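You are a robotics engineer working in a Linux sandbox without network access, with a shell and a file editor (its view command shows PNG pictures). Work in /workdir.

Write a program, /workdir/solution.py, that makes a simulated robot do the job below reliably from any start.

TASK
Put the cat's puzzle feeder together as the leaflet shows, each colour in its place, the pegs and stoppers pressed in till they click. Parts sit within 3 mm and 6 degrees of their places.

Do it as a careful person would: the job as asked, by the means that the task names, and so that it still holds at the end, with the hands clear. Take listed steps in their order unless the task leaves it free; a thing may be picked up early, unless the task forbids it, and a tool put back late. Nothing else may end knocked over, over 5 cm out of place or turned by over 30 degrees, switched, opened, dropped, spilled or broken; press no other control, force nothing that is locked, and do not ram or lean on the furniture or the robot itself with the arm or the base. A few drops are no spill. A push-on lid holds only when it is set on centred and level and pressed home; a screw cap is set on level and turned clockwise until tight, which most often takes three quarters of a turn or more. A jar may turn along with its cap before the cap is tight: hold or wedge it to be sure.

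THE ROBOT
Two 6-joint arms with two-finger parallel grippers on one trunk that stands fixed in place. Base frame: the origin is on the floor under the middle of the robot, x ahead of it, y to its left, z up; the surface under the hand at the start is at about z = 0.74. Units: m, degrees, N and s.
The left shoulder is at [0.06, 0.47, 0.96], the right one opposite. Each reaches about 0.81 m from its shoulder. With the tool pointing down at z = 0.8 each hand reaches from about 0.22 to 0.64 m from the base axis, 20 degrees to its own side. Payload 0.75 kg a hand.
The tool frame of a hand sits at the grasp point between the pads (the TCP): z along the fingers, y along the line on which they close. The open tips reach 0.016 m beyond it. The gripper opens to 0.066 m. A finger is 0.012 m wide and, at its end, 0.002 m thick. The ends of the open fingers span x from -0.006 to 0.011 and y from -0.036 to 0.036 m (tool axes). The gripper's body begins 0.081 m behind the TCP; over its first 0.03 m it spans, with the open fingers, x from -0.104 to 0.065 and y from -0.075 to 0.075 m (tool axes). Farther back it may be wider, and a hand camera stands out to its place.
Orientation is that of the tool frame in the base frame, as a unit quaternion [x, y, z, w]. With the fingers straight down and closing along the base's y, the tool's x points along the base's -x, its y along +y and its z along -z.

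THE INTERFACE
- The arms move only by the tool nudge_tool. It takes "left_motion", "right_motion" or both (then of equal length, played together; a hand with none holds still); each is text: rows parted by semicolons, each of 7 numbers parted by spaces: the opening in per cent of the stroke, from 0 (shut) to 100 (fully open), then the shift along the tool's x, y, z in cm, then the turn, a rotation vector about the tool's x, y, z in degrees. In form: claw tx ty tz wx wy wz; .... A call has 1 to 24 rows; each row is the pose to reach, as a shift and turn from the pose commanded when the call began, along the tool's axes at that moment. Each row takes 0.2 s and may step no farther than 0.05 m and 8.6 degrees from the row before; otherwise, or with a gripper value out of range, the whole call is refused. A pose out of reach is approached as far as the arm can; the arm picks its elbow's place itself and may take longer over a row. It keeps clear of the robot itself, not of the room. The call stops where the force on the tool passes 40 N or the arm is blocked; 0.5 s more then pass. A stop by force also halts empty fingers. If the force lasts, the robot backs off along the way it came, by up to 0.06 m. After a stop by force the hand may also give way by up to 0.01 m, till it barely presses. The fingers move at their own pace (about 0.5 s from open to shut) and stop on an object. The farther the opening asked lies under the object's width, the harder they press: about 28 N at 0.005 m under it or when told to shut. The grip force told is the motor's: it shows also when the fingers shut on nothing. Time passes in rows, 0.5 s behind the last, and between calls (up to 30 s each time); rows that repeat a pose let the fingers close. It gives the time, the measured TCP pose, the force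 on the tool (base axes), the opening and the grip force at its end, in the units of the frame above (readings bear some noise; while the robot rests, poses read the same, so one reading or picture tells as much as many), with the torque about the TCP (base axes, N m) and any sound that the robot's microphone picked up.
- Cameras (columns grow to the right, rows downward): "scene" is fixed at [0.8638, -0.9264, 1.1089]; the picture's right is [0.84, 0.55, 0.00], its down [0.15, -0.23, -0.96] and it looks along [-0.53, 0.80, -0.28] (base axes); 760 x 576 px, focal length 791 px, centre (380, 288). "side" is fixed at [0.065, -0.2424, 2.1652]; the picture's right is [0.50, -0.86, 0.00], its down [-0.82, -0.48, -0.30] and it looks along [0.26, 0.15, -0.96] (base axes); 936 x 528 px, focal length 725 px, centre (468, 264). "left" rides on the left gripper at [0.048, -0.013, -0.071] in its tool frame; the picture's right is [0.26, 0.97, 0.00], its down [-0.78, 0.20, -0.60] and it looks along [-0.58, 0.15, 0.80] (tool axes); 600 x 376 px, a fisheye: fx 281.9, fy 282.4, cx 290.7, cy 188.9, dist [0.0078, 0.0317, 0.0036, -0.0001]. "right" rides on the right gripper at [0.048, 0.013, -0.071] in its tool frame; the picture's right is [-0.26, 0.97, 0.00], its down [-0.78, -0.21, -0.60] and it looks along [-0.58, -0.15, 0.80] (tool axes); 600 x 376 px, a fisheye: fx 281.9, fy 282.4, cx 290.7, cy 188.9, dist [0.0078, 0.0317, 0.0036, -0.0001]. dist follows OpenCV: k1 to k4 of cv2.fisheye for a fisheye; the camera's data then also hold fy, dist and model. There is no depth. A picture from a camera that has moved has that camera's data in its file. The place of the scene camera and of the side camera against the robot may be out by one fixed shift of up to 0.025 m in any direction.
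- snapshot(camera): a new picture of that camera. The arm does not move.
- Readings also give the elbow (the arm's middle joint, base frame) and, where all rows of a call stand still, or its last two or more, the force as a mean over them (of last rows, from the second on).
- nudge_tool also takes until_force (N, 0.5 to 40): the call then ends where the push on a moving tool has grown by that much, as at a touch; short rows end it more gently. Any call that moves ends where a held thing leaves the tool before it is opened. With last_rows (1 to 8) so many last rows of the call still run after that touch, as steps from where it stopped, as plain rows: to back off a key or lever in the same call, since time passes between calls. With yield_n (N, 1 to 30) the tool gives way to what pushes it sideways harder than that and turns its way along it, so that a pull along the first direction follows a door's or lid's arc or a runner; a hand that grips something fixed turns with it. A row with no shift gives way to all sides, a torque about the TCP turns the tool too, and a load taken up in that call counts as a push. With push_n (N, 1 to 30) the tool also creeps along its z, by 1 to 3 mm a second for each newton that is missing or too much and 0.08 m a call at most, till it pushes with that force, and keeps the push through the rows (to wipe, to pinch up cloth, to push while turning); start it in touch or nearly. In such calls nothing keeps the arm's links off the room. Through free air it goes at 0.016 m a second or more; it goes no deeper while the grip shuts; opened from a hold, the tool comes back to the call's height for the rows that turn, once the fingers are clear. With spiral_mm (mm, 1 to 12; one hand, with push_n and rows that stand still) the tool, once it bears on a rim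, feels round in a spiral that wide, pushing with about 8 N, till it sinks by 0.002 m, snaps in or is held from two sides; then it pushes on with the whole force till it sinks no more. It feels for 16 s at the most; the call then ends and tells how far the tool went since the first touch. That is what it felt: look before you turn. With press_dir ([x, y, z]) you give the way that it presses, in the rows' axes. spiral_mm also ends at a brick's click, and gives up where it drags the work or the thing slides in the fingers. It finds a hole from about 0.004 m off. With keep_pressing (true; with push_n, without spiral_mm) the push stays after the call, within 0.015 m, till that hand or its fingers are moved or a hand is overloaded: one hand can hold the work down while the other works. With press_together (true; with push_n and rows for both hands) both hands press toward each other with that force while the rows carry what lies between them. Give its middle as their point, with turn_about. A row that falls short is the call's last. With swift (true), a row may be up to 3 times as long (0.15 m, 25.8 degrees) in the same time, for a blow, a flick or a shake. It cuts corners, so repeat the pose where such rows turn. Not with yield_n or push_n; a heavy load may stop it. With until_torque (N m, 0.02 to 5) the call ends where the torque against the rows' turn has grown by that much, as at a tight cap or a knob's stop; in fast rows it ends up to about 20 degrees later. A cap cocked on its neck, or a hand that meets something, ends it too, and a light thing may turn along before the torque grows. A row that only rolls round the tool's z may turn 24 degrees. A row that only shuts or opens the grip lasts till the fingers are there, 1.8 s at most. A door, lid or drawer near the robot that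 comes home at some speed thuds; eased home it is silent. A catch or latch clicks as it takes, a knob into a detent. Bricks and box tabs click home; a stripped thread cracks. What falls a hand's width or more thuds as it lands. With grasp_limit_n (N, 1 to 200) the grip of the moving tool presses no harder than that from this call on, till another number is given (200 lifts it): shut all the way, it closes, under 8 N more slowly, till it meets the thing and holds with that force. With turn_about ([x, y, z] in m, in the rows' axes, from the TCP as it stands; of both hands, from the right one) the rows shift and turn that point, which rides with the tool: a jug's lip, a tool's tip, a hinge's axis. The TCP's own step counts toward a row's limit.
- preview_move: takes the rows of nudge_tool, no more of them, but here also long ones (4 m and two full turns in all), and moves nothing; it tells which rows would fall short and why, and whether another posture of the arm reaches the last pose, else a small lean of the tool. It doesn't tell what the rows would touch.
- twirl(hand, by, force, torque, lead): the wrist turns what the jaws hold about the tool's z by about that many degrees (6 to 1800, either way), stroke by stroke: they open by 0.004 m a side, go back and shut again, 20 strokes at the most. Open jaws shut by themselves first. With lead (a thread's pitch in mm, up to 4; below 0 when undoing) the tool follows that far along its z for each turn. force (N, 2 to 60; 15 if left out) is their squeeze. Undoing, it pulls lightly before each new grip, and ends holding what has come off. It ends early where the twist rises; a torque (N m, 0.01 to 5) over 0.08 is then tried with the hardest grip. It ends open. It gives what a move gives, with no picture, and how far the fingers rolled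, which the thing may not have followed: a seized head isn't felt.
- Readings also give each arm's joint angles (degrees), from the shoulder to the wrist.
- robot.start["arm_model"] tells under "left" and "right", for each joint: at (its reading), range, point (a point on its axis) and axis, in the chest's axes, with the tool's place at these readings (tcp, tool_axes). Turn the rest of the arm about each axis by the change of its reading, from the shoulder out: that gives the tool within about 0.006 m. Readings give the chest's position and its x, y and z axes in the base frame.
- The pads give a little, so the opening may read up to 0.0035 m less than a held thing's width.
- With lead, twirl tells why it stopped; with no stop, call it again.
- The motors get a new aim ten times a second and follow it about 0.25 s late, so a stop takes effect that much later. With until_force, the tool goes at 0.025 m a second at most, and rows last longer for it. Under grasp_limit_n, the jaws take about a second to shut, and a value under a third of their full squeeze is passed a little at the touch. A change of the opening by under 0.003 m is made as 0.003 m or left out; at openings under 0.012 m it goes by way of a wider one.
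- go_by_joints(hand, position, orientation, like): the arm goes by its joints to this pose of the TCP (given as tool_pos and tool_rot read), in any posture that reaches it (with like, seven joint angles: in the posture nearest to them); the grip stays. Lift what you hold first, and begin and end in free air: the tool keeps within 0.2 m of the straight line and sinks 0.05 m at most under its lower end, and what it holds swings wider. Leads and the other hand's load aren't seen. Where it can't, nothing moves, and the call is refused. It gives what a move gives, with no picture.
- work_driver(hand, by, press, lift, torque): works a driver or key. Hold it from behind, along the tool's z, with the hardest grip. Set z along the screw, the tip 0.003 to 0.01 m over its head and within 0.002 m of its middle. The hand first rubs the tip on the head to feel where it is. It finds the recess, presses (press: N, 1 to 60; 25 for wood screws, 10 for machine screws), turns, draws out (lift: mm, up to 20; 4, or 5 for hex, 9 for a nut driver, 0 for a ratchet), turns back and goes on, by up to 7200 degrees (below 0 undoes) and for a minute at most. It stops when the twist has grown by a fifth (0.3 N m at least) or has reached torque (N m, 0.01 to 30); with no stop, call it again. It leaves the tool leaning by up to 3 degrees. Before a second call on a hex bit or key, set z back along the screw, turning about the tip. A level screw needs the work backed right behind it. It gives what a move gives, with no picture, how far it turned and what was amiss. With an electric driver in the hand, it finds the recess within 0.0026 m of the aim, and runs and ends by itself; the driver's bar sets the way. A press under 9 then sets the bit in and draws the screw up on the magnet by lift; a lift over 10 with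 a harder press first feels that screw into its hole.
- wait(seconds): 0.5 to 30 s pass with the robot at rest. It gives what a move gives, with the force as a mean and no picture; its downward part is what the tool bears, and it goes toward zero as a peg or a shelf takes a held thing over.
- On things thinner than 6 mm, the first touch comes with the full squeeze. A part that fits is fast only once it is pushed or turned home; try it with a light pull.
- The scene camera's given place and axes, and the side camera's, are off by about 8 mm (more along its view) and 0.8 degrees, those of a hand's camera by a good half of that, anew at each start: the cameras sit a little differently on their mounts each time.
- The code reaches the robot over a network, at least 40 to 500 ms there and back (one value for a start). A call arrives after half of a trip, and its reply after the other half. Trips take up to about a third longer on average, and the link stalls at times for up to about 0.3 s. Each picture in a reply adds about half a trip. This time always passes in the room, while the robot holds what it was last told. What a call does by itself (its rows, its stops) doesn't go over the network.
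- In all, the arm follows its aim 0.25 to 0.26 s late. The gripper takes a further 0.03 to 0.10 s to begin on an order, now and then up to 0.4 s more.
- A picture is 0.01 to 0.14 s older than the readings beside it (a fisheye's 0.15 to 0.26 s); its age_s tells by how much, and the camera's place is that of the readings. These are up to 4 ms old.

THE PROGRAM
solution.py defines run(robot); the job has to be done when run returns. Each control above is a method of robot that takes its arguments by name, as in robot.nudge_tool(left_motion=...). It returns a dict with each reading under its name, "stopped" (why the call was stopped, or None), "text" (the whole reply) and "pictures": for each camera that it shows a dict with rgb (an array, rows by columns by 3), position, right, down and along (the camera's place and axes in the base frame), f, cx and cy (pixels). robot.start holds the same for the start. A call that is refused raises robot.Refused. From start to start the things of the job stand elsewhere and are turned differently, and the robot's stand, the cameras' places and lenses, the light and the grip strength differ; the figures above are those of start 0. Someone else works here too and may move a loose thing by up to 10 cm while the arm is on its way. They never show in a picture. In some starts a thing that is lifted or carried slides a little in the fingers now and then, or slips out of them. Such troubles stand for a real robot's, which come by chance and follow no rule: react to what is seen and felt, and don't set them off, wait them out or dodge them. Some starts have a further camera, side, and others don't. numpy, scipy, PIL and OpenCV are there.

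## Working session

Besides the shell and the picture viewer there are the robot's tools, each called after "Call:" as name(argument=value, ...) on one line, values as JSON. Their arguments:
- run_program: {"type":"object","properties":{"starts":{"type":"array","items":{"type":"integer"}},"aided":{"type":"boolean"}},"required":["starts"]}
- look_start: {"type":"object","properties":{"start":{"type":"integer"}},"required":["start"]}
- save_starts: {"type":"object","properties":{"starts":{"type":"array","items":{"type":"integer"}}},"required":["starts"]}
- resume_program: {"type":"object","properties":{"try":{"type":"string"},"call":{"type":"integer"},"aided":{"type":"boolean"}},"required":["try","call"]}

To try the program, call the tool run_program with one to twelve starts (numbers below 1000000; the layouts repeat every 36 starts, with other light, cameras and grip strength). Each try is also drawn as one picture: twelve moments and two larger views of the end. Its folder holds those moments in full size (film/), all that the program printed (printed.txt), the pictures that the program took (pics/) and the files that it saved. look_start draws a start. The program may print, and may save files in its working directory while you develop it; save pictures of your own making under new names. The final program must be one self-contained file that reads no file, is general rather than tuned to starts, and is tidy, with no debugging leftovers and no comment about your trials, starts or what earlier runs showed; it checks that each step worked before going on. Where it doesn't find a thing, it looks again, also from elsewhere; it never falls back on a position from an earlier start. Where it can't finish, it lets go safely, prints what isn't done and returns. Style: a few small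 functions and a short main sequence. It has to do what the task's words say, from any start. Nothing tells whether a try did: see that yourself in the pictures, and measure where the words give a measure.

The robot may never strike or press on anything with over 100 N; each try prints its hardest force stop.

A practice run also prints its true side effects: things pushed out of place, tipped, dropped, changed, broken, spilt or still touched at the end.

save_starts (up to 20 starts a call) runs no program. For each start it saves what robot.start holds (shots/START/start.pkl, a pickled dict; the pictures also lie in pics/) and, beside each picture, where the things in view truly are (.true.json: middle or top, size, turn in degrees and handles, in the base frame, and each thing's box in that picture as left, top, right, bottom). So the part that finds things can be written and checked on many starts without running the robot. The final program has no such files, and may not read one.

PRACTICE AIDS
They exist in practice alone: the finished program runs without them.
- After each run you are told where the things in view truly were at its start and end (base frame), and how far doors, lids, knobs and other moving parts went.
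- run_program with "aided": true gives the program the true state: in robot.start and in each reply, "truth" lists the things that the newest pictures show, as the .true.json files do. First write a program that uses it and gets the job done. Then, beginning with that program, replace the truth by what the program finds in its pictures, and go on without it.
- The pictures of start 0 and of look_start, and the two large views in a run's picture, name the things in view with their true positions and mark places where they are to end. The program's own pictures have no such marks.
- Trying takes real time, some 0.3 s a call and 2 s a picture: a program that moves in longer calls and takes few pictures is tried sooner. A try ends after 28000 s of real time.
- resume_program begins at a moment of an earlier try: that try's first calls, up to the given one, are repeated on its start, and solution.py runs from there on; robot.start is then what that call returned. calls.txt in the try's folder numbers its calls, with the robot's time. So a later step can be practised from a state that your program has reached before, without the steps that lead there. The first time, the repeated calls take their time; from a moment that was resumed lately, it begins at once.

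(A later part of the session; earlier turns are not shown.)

View /workdir/pics/a.png

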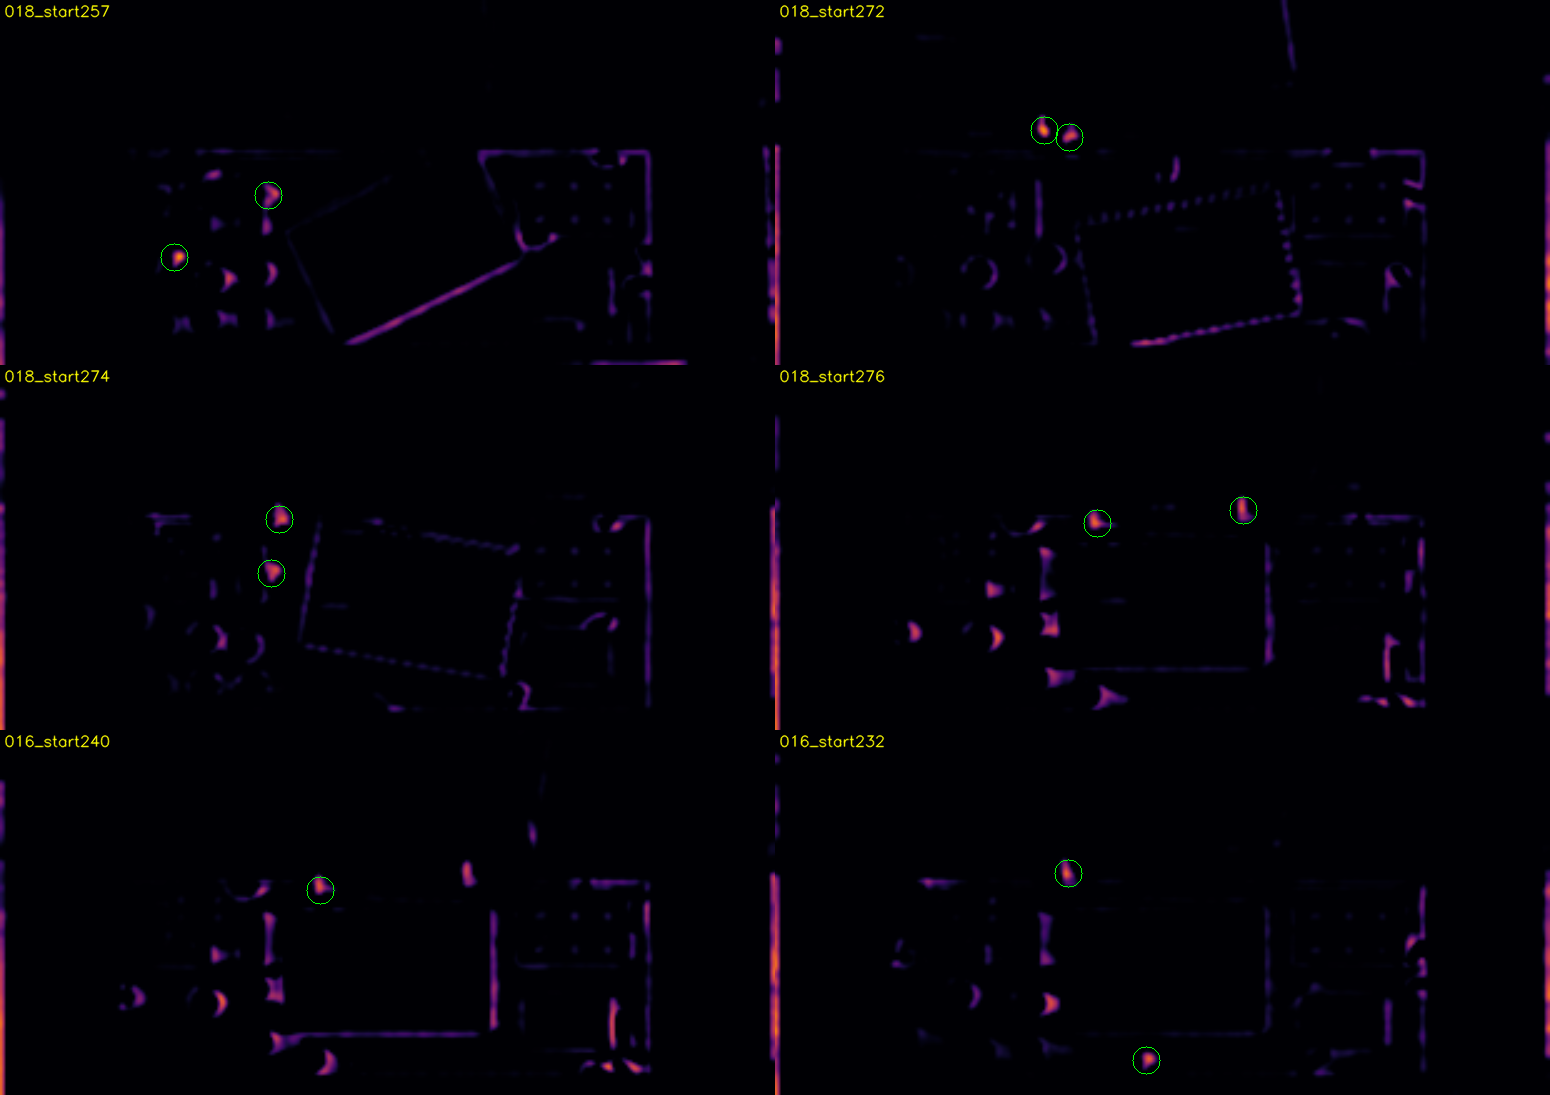

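```bash
cd /workdir; wc -l src/*.py; ls dev | head -80
```

```text
  176 src/p1_geometry.py
  103 src/p2_models.py
  191 src/p3_vision.py
  235 src/p4_arm.py
  172 src/p5_plan.py
  270 src/p6_cell.py
  147 src/p7_route.py
  424 src/p8_work.py
 1718 total
D.pkl
D2.pkl
__pycache__
a1.py
a2.py
a3.py
a4.py
a5.py
a6.py
a7.py
a8.py
a9.py
all.txt
b1.py
b2.py
b3.py
ba.py
body.pkl
cal.pkl
core.py
core014.py
core016.py
core018.py
crop.py
det.sh
dry.py
e.py
exp1.py
extra.py
fake.py
gs.py
hook.py
hooks.py
ins.py
kin.py
mk.sh
o1.txt
o2.txt
pl.sh
probe10.py
probe11.py
probe6.py
probe7.py
probe8.py
probe9.py
rp.py
s1.py
s2.py
s3.py
s4.py
s5.py
s6.py
s7.py
s8.py
s9.py
sheet.py
show.py
spy.py
src014
src016
src018
sub.py
sumr.sh
t1.py
t2.py
t3.py
t4.py
t5.py
t6.py
t7.py
t8.py
t9.py
tools.py
tr.sh
u1.py
u2.py
u3.py
u4.py
u5.py
u6.py
```

```bash
cd /workdir; cat src/p1_geometry.py src/p2_models.py src/p3_vision.py
```

```text
"""Puts the cat's puzzle feeder together.

The hand cameras match outlines of the base, the mat and the parts against each picture. That gives
the places of the parts and keeps a calibration of both arms up to date. A planner picks grasps that
clear the scene, with a put-down or a hand-over where one grasp can't do. Poses are 4 x 4 matrices in
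the mat's frame (z = 0 on its top) unless a name says otherwise.
"""
import re
from contextlib import suppress
from dataclasses import dataclass, field, replace
from itertools import product

import cv2
import numpy as np
from scipy.linalg import block_diag
from scipy.spatial import ConvexHull, KDTree
from scipy.spatial.transform import Rotation

cv2.setNumThreads(1)
RNG = np.random.default_rng(0)
DEG = np.pi / 180
X, Y, Z = np.eye(3)


class Trouble(Exception):
    """A step did not work out."""


# ---------------------------------------------------------------- geometry

def pose(turn=np.eye(3), place=(0, 0, 0)):
    turn, place = np.asarray(turn), np.asarray(place)
    out = np.zeros(np.broadcast_shapes(turn.shape[:-2], place.shape[:-1]) + (4, 4))
    out[..., :3, :3], out[..., :3, 3], out[..., 3, 3] = turn, place, 1
    return out


def shift(place):
    return pose(place=place)


def spin(axis, angle):
    """The turn about the x, y or z axis (0, 1, 2)."""
    out, i, j = shift(np.zeros(np.shape(angle) + (3,))), (axis + 1) % 3, (axis + 2) % 3
    out[..., i, i] = out[..., j, j] = np.cos(angle)
    out[..., j, i], out[..., i, j] = np.sin(angle), -np.sin(angle)
    return out


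def flat_pose(x, y, yaw, z=0.0):
    return shift(np.stack(np.broadcast_arrays(x, y, z), -1)) @ spin(2, yaw)


def planar(T):
    return T[0, 3], T[1, 3], np.arctan2(T[1, 0], T[0, 0])


def inv(T):
    back = np.swapaxes(T[..., :3, :3], -1, -2)
    return pose(back, -(back @ T[..., :3, 3:])[..., 0])


def twist(x):
    x = np.array(x, float)
    return pose(Rotation.from_rotvec(x[..., 3:]).as_matrix(), x[..., :3])


def untwist(T):
    return np.concatenate([T[..., :3, 3], Rotation.from_matrix(T[..., :3, :3]).as_rotvec()], -1)


def carry(T, points):
    return points @ np.swapaxes(T[..., :3, :3], -1, -2) + T[..., None, :3, 3]


def norm(v):
    return np.linalg.norm(v, axis=-1)


def unit(v):
    return v / np.maximum(norm(v), 1e-12)[..., None]


def grid(*axes):
    return np.stack(np.meshgrid(*axes, indexing="ij"), -1).reshape(-1, len(axes))


def ring(x, y, z, radius, n=32):
    angle = np.arange(n) * 2 * np.pi / n
    return np.c_[x + radius * np.cos(angle), y + radius * np.sin(angle), np.full(n, z)]


def rect(x, y, z, width, depth):
    return np.array([[x + i * width / 2, y + j * depth / 2, z] for i, j in ((-1, -1), (1, -1), (1, 1), (-1, 1))])


def block(x, y, width, depth, low, high):
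    return np.vstack([rect(x, y, low, width, depth), rect(x, y, high, width, depth)])


def lathe(*profile):
    return np.vstack([ring(0, 0, z, radius * 1.003) for radius, z in profile])


def faces(points):
    return np.unique(ConvexHull(points).equations.round(6), axis=0)


def outside(planes, points):
    """How far each point lies outside each convex body: (bodies, points)."""
    return (planes[..., :3] @ points.T + planes[..., 3:]).max(-2)


def hidden(eye, points, planes, grow=0.0):
    """Which points lie behind any of the convex bodies, seen from the eye."""
    near = planes[..., :3] @ eye[:, None] + planes[..., 3:] - grow
    far = planes[..., :3] @ points.T + planes[..., 3:] - grow
    cross = near / (near - far + 1e-12)
    enter, leave = np.where(near >= far, cross, 0).max(-2), np.where(near < far, cross, 1).min(-2)
    return (np.maximum(enter, 0) < np.minimum(leave, 1)).any(0)


def creases(points):
    """The edges of a convex body: both ends and the normals of both faces."""
    hull = ConvexHull(points)
    normal = hull.equations[:, :3]
    return [(points[corner[k - 1]], points[corner[k - 2]], normal[i], normal[j])
            for i, corner in enumerate(hull.simplices) for k, j in enumerate(hull.neighbors[i])
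            if i < j and normal[i] @ normal[j] < 0.99999]


class Shape:
    """A body made of convex pieces, with sampled edges. Marks are loops drawn on faces that look up."""
    SIDES = np.vstack([ring(0, 0, 0, 1, 12), Z, -Z])

    def __init__(self, *pieces, marks=(), edged=True, step=0.0015):
        self.corners = np.vstack(pieces)
        self.middle = (self.corners.min(0) + self.corners.max(0)) / 2
        self.radius = norm(self.corners - self.middle).max()
        self.hulls = np.array([np.c_[self.SIDES, -(piece @ self.SIDES.T).max(0)] for piece in pieces])
        self.pieces = [faces(piece)[None] for piece in pieces if edged]
        edges = [edge for piece in pieces if edged for edge in creases(piece)]
        edges += [(a, b, Z, Z) for loop in marks for a, b in zip(loop, np.roll(loop, -1, 0))]
        a, b, left, right = map(np.array, zip(*edges))
        count = np.ceil(norm(b - a) / step).astype(int)
        i = np.repeat(np.arange(len(a)), count)
        along = (np.concatenate([np.arange(n) for n in count]) + 0.5) / count[i]
        points = a[i] + along[:, None] * (b - a)[i]
        mark = (left == right).all(1)[i]
        keep = np.ones(len(i), bool)
        for piece, sign in product(self.pieces, (1, -1)):
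            keep &= mark | (outside(piece, points + sign * 1e-4 * unit(left - right)[i])[0] > -1e-6)
        i = i[keep]
        self.points, self.along, self.left, self.right = points[keep], unit(b - a)[i], left[i], right[i]
        self.length = (norm(b - a) / count)[i]
        self.mark, picks = mark[keep], [0]
        for _ in range(39):
            picks.append(norm(self.points[:, None] - self.points[picks]).min(1).argmax())
        self.samples = self.points[picks]
        self.sharp = self.mark | ((self.left * self.right).sum(1) < 0.6)

    def outline(self, eye, gap):
        """Edge points seen from the eye, about gap radians apart: places, directions and how plain they should be."""
        sight = eye - self.points
        left, right = (sight * self.left).sum(1) > 0, (sight * self.right).sum(1) > 0
        i = np.flatnonzero((left != right) | (left & self.sharp))
        run = np.cumsum(self.length[i] * norm(np.cross(sight[i], self.along[i])) / norm(sight[i]) ** 2)
        i = i[np.diff(run // gap, prepend=-1) > 0]
        for piece in self.pieces:
            i = i[~hidden(eye, self.points[i], piece, -2e-4)]
        return self.points[i], self.along[i], np.where((left != right) | self.mark, 1, 0.3)[i]

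    def bounds(self, T):
        return self.hulls @ inv(T)


# ---------------------------------------------------------------- the kit

TABLE, DECK, MAT_HEIGHT = -0.012, 0.022, 0.752
POST_HOLES = [(-0.135, 0.06), (-0.015, 0.06)]
TALL_HOLES = [(0.045, 0.07), (0.133, 0.07), (0.089, 0.024)]
SHORT_HOLES = [(0.089, 0.07), (0.045, 0.024), (0.133, 0.024)]
FENCE_SLOTS = [(0.056, -0.052), (0.094, -0.052), (0.132, -0.052)]
RECESSES = [(-0.125, -0.054), (-0.064, -0.054), (-0.003, -0.054)]
PEG_RACK = [(u, v) for u in (0.245, 0.3, 0.355) for v in (0.032, 0.088)]
STOPPER_RACK = [(-0.218, 0.022), (-0.218, 0.078)]
STANDS = [(0.3, 0.06, 0.17, 0.1, 0.014), (0.29, -0.085, 0.13, 0.084, 0.012), (-0.335, 0.025, 0.1, 0.036, 0.016),
          (-0.218, 0.05, 0.028, 0.096, 0.015)]

BASE = Shape(block(0, 0, 0.32, 0.2, 0, DECK), edged=False, marks=[
    rect(0, 0, DECK, 0.32, 0.2), *[rect(*at, DECK, 0.0144, 0.0223) for at in POST_HOLES],
    *[ring(*at, DECK, 0.0051, 16) for at in TALL_HOLES + SHORT_HOLES],
    *[rect(*at, DECK, 0.0067, 0.0707) for at in FENCE_SLOTS], *[ring(*at, DECK, 0.0227) for at in RECESSES]])
MAT = Shape(
    block(0, -0.0158, 0.84, 0.31, TABLE, 0), *[block(*stand[:4], 0, stand[4]) for stand in STANDS],
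    *[block(u, v, 0.009, 0.009, 0, 0.008) for u in (-0.34, -0.28) for v in (0.087, 0.115)], edged=False, step=0.003,
    marks=[rect(0, -0.0158, 0, 0.8376, 0.3075), *[rect(u, v, h, w, d) for u, v, w, d, h in STANDS],
           *[ring(*at, 0.014, 0.0055, 16) for at in PEG_RACK]])
LEAFLET = Shape(block(0, 0.1485, 0.42, 0.297, -0.15, 0), edged=False, step=0.006, marks=[rect(0, 0.1485, 0, 0.42, 0.297)])
LEAN = shift((TABLE + 0.005) * Z) @ spin(0, 60 * DEG)


def peg(height):
    head = [(0.009 * np.cos(a), height - 0.009 + 0.009 * np.sin(a)) for a in np.radians([0, 22, 45, 67, 85])]
    return Shape(lathe((0.009, 0), *head), lathe((0.0049, 0.001), (0.0049, -0.011), (0.003, -0.013)))


def fence():
    y = np.array([-0.035, -0.031, -0.0215, -0.0135, -0.004, 0.004, 0.0135, 0.0215, 0.031, 0.035])
    top = 0.0368 + 0.0036 * np.cos(y * 2 * np.pi / 0.035)
    return Shape(*[np.array([(x, y[k], z) for x in (-0.003, 0.003) for k in piece for z in (0, top[k])])
                   for piece in ((0, 1, 2), (2, 3), (3, 4, 5, 6), (6, 7), (7, 8, 9))])


POST = Shape(block(0, 0, 0.0138, 0.0218, 0, 0.0615), *[block(0, y, 0.0138, 0.0073, 0.0615, 0.085) for y in (-0.00725, 0.00725)])
DRUM = Shape(lathe((0.0162, -0.05), (0.019, -0.0472), (0.019, 0.0472), (0.0162, 0.05)), lathe((0.002, -0.069), (0.002, 0.069)))
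STOPPER = Shape(block(0, 0, 0.0136, 0.0214, 0, 0.012), block(0, 0, 0.0128, 0.0063, -0.014, 0.001))
TALL, SHORT, FENCE = peg(0.052), peg(0.03), fence()
WELL = Shape(lathe((0.022, 0), (0.022, 0.03)), marks=[ring(0, 0, 0.03, 0.0192)])
COVER = Shape(lathe((0.024, 0.007), (0.024, 0.0105)), lathe((0.0077, 0.01), (0.0077, 0.026), (0.005, 0.029)),
              lathe((0.018, 0), (0.018, 0.008)))


# ---------------------------------------------------------------- the arms

TIP = np.array([0.0035, 0, 0.0155])
STROKE, SIGHT = 0.066, np.array([-0.48, 0, 0.88])
LIMITS = np.radians([[-170, -98, 16, -168, 12, -168], [170, 66, 170, 168, 119, 168]])
MOUNTS = {1: pose(Rotation.from_quat([0.24892, 0.19166, -0.57908, -0.75231]).as_matrix(), [0.048, -0.013, -0.071]),
          -1: pose(Rotation.from_quat([0.19166, 0.24892, -0.75231, -0.57908]).as_matrix(), [0.048, 0.013, -0.071])}
UPPER_ARM, FOREARM, HAND = np.array([0.06, 0, 0.3]), 0.3, 0.1997
FINGER = [np.array([(-0.0013, 0, 0.0155), (0.0084, 0, 0.0155), (-0.0013, 0.0023, 0.0155), (0.0084, 0.0023, 0.0155),
                    (-0.027, 0.007, -0.056), (-0.027, 0.02, -0.056), (0.0195, 0.0055, -0.04), (0.0205, 0.0285, -0.044),
                    (0, 0.03, -0.06)]),
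          np.vstack([ring(0.0205, -0.054, y, 0.0095, 12)[:, [0, 2, 1]] for y in (0.006, 0.029)]),
          block(-0.0025, 0.018, 0.049, 0.024, -0.085, -0.06)]
FINGER_FACETS = [np.linspace(corners, np.roll(corners, -1, 0), 12, axis=1).reshape(-1, 3)
                 for piece in FINGER for corners in piece[ConvexHull(piece).simplices]]
FINGER_EDGES = [((-0.0013, 0, 0.0155), (0.0084, 0, 0.0155), 4), ((-0.0013, 0, 0.0155), (-0.025, 0.0065, -0.05), 30),
                ((0.0084, 0.0023, 0.0155), (0.0165, 0.02, -0.025), 22)]


class OpenFingers:
    """The edges of the open fingers that the hand's own camera sees."""

    @staticmethod
    def outline(*_):
        points = np.vstack([np.linspace(a, b, n + 2)[1:-1] for a, b, n in FINGER_EDGES]) + 0.03295 * Y
        along = np.vstack([np.tile(unit(np.subtract(b, a)), (n, 1)) for a, b, n in FINGER_EDGES])
        points, along = (np.vstack([a, a * [1, -1, 1]]) for a in (points, along))
        return points, along, np.ones(len(points))


def links(side, q):
    """The elbow's and the tool's pose in the robot's frame; side is 1 for the left arm, -1 for the right."""
    q = np.moveaxis(q, -1, 0)
    elbow = shift([0.06, 0.47 * side, 0.96]) @ spin(2, -side * q[0]) @ spin(1, q[1]) @ shift(UPPER_ARM) @ spin(1, q[2])
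    wrist = elbow @ shift(FOREARM * Z) @ spin(2, -side * q[3]) @ spin(1, q[4]) @ spin(2, -side * q[5])
    return elbow, wrist @ shift(HAND * Z)


def solve_arm(side, tool):
    """The joint angles for tool poses in the robot's frame; out of reach the elbow comes out straight."""
    wrist = tool[..., :3, 3] - HAND * tool[..., :3, 2] - [0.06, 0.47 * side, 0.96]
    upper, kink = norm(UPPER_ARM), np.arctan2(UPPER_ARM[0], UPPER_ARM[2])
    bend = np.arccos(np.clip((norm(wrist) ** 2 - upper ** 2 - FOREARM ** 2) / (2 * upper * FOREARM), -1, 1))
    waist = np.arctan2(wrist[..., 1], wrist[..., 0])
    shoulder = (np.arctan2(norm(wrist[..., :2]), wrist[..., 2]) - kink
                - np.arctan2(FOREARM * np.sin(bend), upper + FOREARM * np.cos(bend)))
    rest = spin(1, -shoulder - bend - kink) @ spin(2, -waist) @ tool
    return np.stack([-side * waist, shoulder, bend + kink, -side * np.arctan2(rest[..., 1, 2], rest[..., 0, 2]),
                     np.arccos(np.clip(rest[..., 2, 2], -1, 1)), -side * np.arctan2(rest[..., 2, 1], -rest[..., 2, 0])], -1)


def aim(place, heading, lean=0, roll=0):
    """A tool pose that points down and leans toward the heading (degrees), where its camera looks unless rolled."""
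    return shift(place) @ spin(2, heading * DEG) @ spin(1, np.pi - lean * DEG) @ spin(2, roll * DEG)


# ---------------------------------------------------------------- pictures

class View:
    """One picture of a hand camera, with the arm's readings and the camera's pose."""

    def __init__(self, picture, arm, fingers=True):
        self.picture, self.rgb, self.arm, self.maps = picture, picture["rgb"], arm, {}
        self.focal, self.centre = np.array([picture["f"], picture["fy"]]), np.array([picture["cx"], picture["cy"]])
        self.lens = np.r_[picture["dist"][::-1], 1]
        self.q, self.pose = arm.q, arm.tool() @ arm.mount
        self.tones = (cv2.GaussianBlur(np.sqrt(self.rgb + np.float32(8)), (0, 0), 0.7) * 320).astype(np.int16)
        self.clear = cv2.circle(np.zeros(self.rgb.shape[:2], np.uint8), self.centre.astype(int), 307, 1, -1)
        for side, corners in product((1, -1) if fingers else (), FINGER_FACETS):
            self.blot(self.clear, carry(inv(arm.mount), (corners + arm.width / 2 * Y) * [1, side, 1]))
        self.clear = cv2.erode(self.clear, np.ones((7, 7)), borderValue=0)

    def project(self, points):
        """Pixels of points given in the camera's frame."""
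        off = np.sqrt(points[..., 0] ** 2 + points[..., 1] ** 2) + 1e-9
        angle = np.minimum(np.arctan2(off, points[..., 2]), 2)
        return points[..., :2] * (angle * np.polyval(self.lens, angle * angle) / off)[..., None] * self.focal + self.centre

    def blot(self, mask, rim):
        cv2.fillPoly(mask, [self.project(rim).round().astype(np.int32)], 0)

    def sees(self, points, blockers=None):
        """Which points (camera's frame) are in the picture and behind neither the fingers nor the blockers."""
        free = self.sample(self.clear, self.project(points)[None])[0] > 0 if len(points) else np.zeros(0, bool)
        if blockers is not None and len(blockers):
            free[free] = ~hidden(np.zeros(3), points[free], blockers, 0.0007)
        return free

    def outline(self, shape, T, gap, blockers=None):
        """The part of the shape's outline that shows when the shape stands at T in the camera's frame."""
        outline = shape.outline(inv(T)[:3, 3], gap)
        seen = self.sees(carry(T, outline[0]), blockers)
        return [a[seen] for a in outline]

    @staticmethod
    def sample(image, pixels):
        pixels = pixels.astype(np.float32)
        return cv2.remap(image, pixels[..., 0], pixels[..., 1], cv2.INTER_LINEAR).astype(np.float32)

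    def likeness(self, paint):
        """How much each pixel looks like a paint, 0 to 255: hue, range of saturation, range of brightness."""
        if paint not in self.maps:
            hue, dull, vivid, dark, bright = paint
            r, g, b = cv2.split(cv2.GaussianBlur(self.rgb * self.arm.gains.astype(np.float32), (0, 0), 0.8))
            tint = (r - g + 0.577j * (r + g - 2 * b)) / (r + g + b + 30) * np.complex64(np.exp(-1j * hue * DEG))
            stray = abs(tint.imag) / (0.03 + 0.13 * abs(tint.real))
            margins = (np.minimum(tint.real - dull, vivid - tint.real) / (0.02 + 0.15 * dull), (1 - stray) * 3,
                       np.minimum(r + g + b - 3 * dark, 3 * bright - r - g - b) / 30)
            self.maps[paint] = (255 * np.prod([0.5 + 0.5 * np.tanh(m) for m in margins], 0)).astype(np.uint8)
        return self.maps[paint]

    def edge_map(self, blur):
        """Blurred edge strength as a vector at twice the edge's angle, so that crossing edges count against."""
        if blur not in self.maps:
            du, dv = (cv2.Sobel(self.tones, cv2.CV_32F, *order) / 64 for order in ((1, 0), (0, 1)))
            uu, uv, vv = (cv2.transform(a, np.ones((1, 3))) for a in (du * du, du * dv, dv * dv))
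            strength = np.dstack([vv - uu, -2 * uv]) / (np.sqrt(uu + vv)[..., None] + 15) ** 2
            self.maps[blur] = (cv2.GaussianBlur(strength * self.clear[..., None], (0, 0), blur) * (1 + blur) * 500).astype(np.int16)
        return self.maps[blur]

    def match(self, outline, poses, blur):
        """How well the outline lies on edges at each pose (camera's frame), summed over its points."""
        points, along, plain = outline
        if not len(points):
            return np.zeros(len(poses))
        if len(poses) > 2000:
            return np.concatenate([self.match(outline, some, blur) for some in np.array_split(poses, len(poses) // 1000)])
        pixels = self.project(carry(poses, points))
        u, v = np.moveaxis(self.project(carry(poses, points + 1e-4 * along)) - pixels, -1, 0)
        edge = self.sample(self.edge_map(blur), pixels)
        return ((edge[..., 0] * (u * u - v * v) + edge[..., 1] * 2 * u * v) / (u * u + v * v + 1e-12)) @ plain / 1000

    def nearest_edges(self, pixels, across, reach):
        """The offset to the best edge across each pixel, and a weight for it."""
        steps = np.arange(-reach - 1, reach + 1.01, 0.5)
        line = pixels[:, None] + steps[:, None] * across[:, None]
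        tones = sum(self.sample(self.tones, line + k * across[:, None, ::-1] * [1, -1]) for k in (-1.2, 0, 1.2)) / 48
        slope = norm(tones[:, 2:] - tones[:, :-2])
        before, here, after = slope[:, :-2], slope[:, 1:-1], slope[:, 2:]
        weight = ((here >= after) & (here > before)) * (here / (here + 12)) ** 2
        best = np.arange(len(pixels)), np.argmax(weight * np.exp(-(steps[2:-2] / reach) ** 2), 1)
        fine = 0.25 * (after - before)[best] / np.maximum((2 * here - before - after)[best], 1e-6)
        return steps[2:-2][best[1]] + np.clip(fine, -0.5, 0.5), weight[best]


@dataclass
class Fit:
    x: np.ndarray
    spread: np.ndarray
    hits: np.ndarray
    counts: np.ndarray

    @property
    def share(self):
        return self.hits.sum() / (self.counts.sum() + 5)


def climb(frames, targets, spread, blurs, tries=400):
    """A random search for the offsets, on less and less blurred edges."""
    best, root = np.zeros((1, len(spread))), np.linalg.cholesky(spread)
    for k, blur in enumerate(blurs):
        x = best[RNG.integers(len(best), size=tries)] + 0.65 ** k * RNG.normal(size=(tries, len(root))) @ root.T
        x[:len(best)] = best
        poses = frames(x)
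        score = sum(view.match(view.outline(shape, poses[0, i], 0.03, blockers), poses[:, i], blur)
                    for i, (view, shape, blockers) in enumerate(targets))
        best = x[np.argsort(-score)[:6]]
    return best[0]


def fit(frames, targets, spread, blurs=(), reaches=(5, 3, 2, 2), gap=0.012, trust=1.0):
    """Finds the offsets x that lay outlines on picture edges, given their prior covariance and the trust in an edge point.

    targets lists (view, shape, blockers); frames maps rows of x to each target's pose in its camera's frame.
    """
    x, prior = climb(frames, targets, spread, blurs), np.linalg.inv(spread) / trust
    for reach in reaches:
        poses = frames(x + 1e-6 * np.eye(len(x) + 1, len(x), -1))
        rows = [np.zeros((0, len(x) + 4))]
        for i, (view, shape, blockers) in enumerate(targets):
            points, along, plain = view.outline(shape, poses[0, i], gap, blockers)
            if len(points):
                pixels = view.project(carry(poses[:, i], points))
                across = unit(view.project(carry(poses[0, i], points + 1e-4 * along)) - pixels[0])[:, ::-1] * [1, -1]
                slopes = ((pixels[1:] - pixels[0]) * across).sum(-1).T / 1e-6
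                rows.append(np.c_[(slopes, *view.nearest_edges(pixels[0], across, reach), plain, np.full(len(points), i))])
        rows, step = np.vstack(rows), 0 * x
        slopes, (offset, weight, plain, which) = rows[:, :-4], rows[:, -4:].T
        for _ in range(4):
            weighted = slopes.T * 2 * weight * plain / (1 + ((offset - slopes @ step) * 4 / reach) ** 2)
            information = weighted @ slopes + prior
            step = np.linalg.solve(information, weighted @ offset - prior @ x)
        x = x + step
    hit = (abs(offset - slopes @ step) < 1) & (weight > 0.12)
    return Fit(x, np.linalg.inv(information), *(np.bincount(which.astype(int), w, len(targets)) for w in (hit * plain, plain)))


def fit_pose(shape, T, views, sigma, about=None, blockers=lambda view: None, **options):
    """Refines the pose of a shape in several views; sigma is the prior spread of a twist in the frame about."""
    about, cameras = T if about is None else about, np.array([inv(view.pose) for view in views])
    found = fit(lambda x: cameras @ (about @ twist(x) @ inv(about) @ T)[:, None],
                [(view, shape, blockers(view)) for view in views], np.diag(np.square(sigma)), **options)
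    return about @ twist(found.x) @ inv(about) @ T, found


def painted(paint, points, views, masks):
    """How well the points (rows, columns, 3) show the paint, as a mean over the views that see them."""
    total, weight = 0, 4
    for view, mask in zip(views, masks):
        local = carry(inv(view.pose).astype(np.float32), points.astype(np.float32))
        pixels = view.project(local)
        seen = view.sample(mask, pixels) / (norm(local) ** 2 + 0.02)
        total, weight = total + seen * view.sample(view.likeness(paint), pixels) / 255, weight + seen
    return total / weight


def spill(paint, shape, T, views):
    """How much paint shows just round the shape's silhouette, as a share of that silhouette."""
    square, shares = grid(*[np.linspace(-1.5, 1.5, 21)] * 2) * shape.radius, []
    for view in views:
        eye, points = view.pose[:3, 3], carry(T, shape.middle[None]) + square @ view.pose[:3, :2].T
        covered = hidden(eye, 2 * points - eye, shape.bounds(T), 0.0008)
        shares.append(painted(paint, points[None], [view], [view.clear])[0] @ ~covered / (covered.sum() + 1))
    return np.mean(shares)


def sweep(shape, poses, views, sigma, blurs, keep=6):
    """Tries a shape that shows from above at many poses, and refines the best few that differ."""
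    score, found = 0, []
    for camera, view in ((inv(view.pose), view) for view in views):
        score += view.match(shape.outline(inv(camera @ poses[len(poses) // 2])[:3, 3], 0.06), camera @ poses, blurs[0])
    poses = poses[np.argsort(-score)[:2000]]
    while len(found) < keep and len(poses):
        found.append(fit_pose(shape, poses[0], views, sigma, blurs=blurs, reaches=(6, 4, 3, 2)))
        poses = poses[norm(carry(poses, shape.corners) - carry(poses[0], shape.corners)).max(1) > 0.03]
    return max(found, key=lambda one: one[1].hits.sum() * one[1].share)


def find_mount(pictures, arm):
    """Where the camera sits on the hand, from the open fingers in its pictures."""
    views = [View(picture, arm, False) for picture in pictures]
    for view in views:
        view.pose = np.eye(4)
    return inv(fit_pose(OpenFingers, inv(MOUNTS[arm.side]), views, np.array([4, 4, 5, 4, 4, 4]) * 1e-3,
                        blurs=(4, 4, 2.5, 2.5, 1.5, 1), reaches=(6, 4, 3, 2))[0])
```

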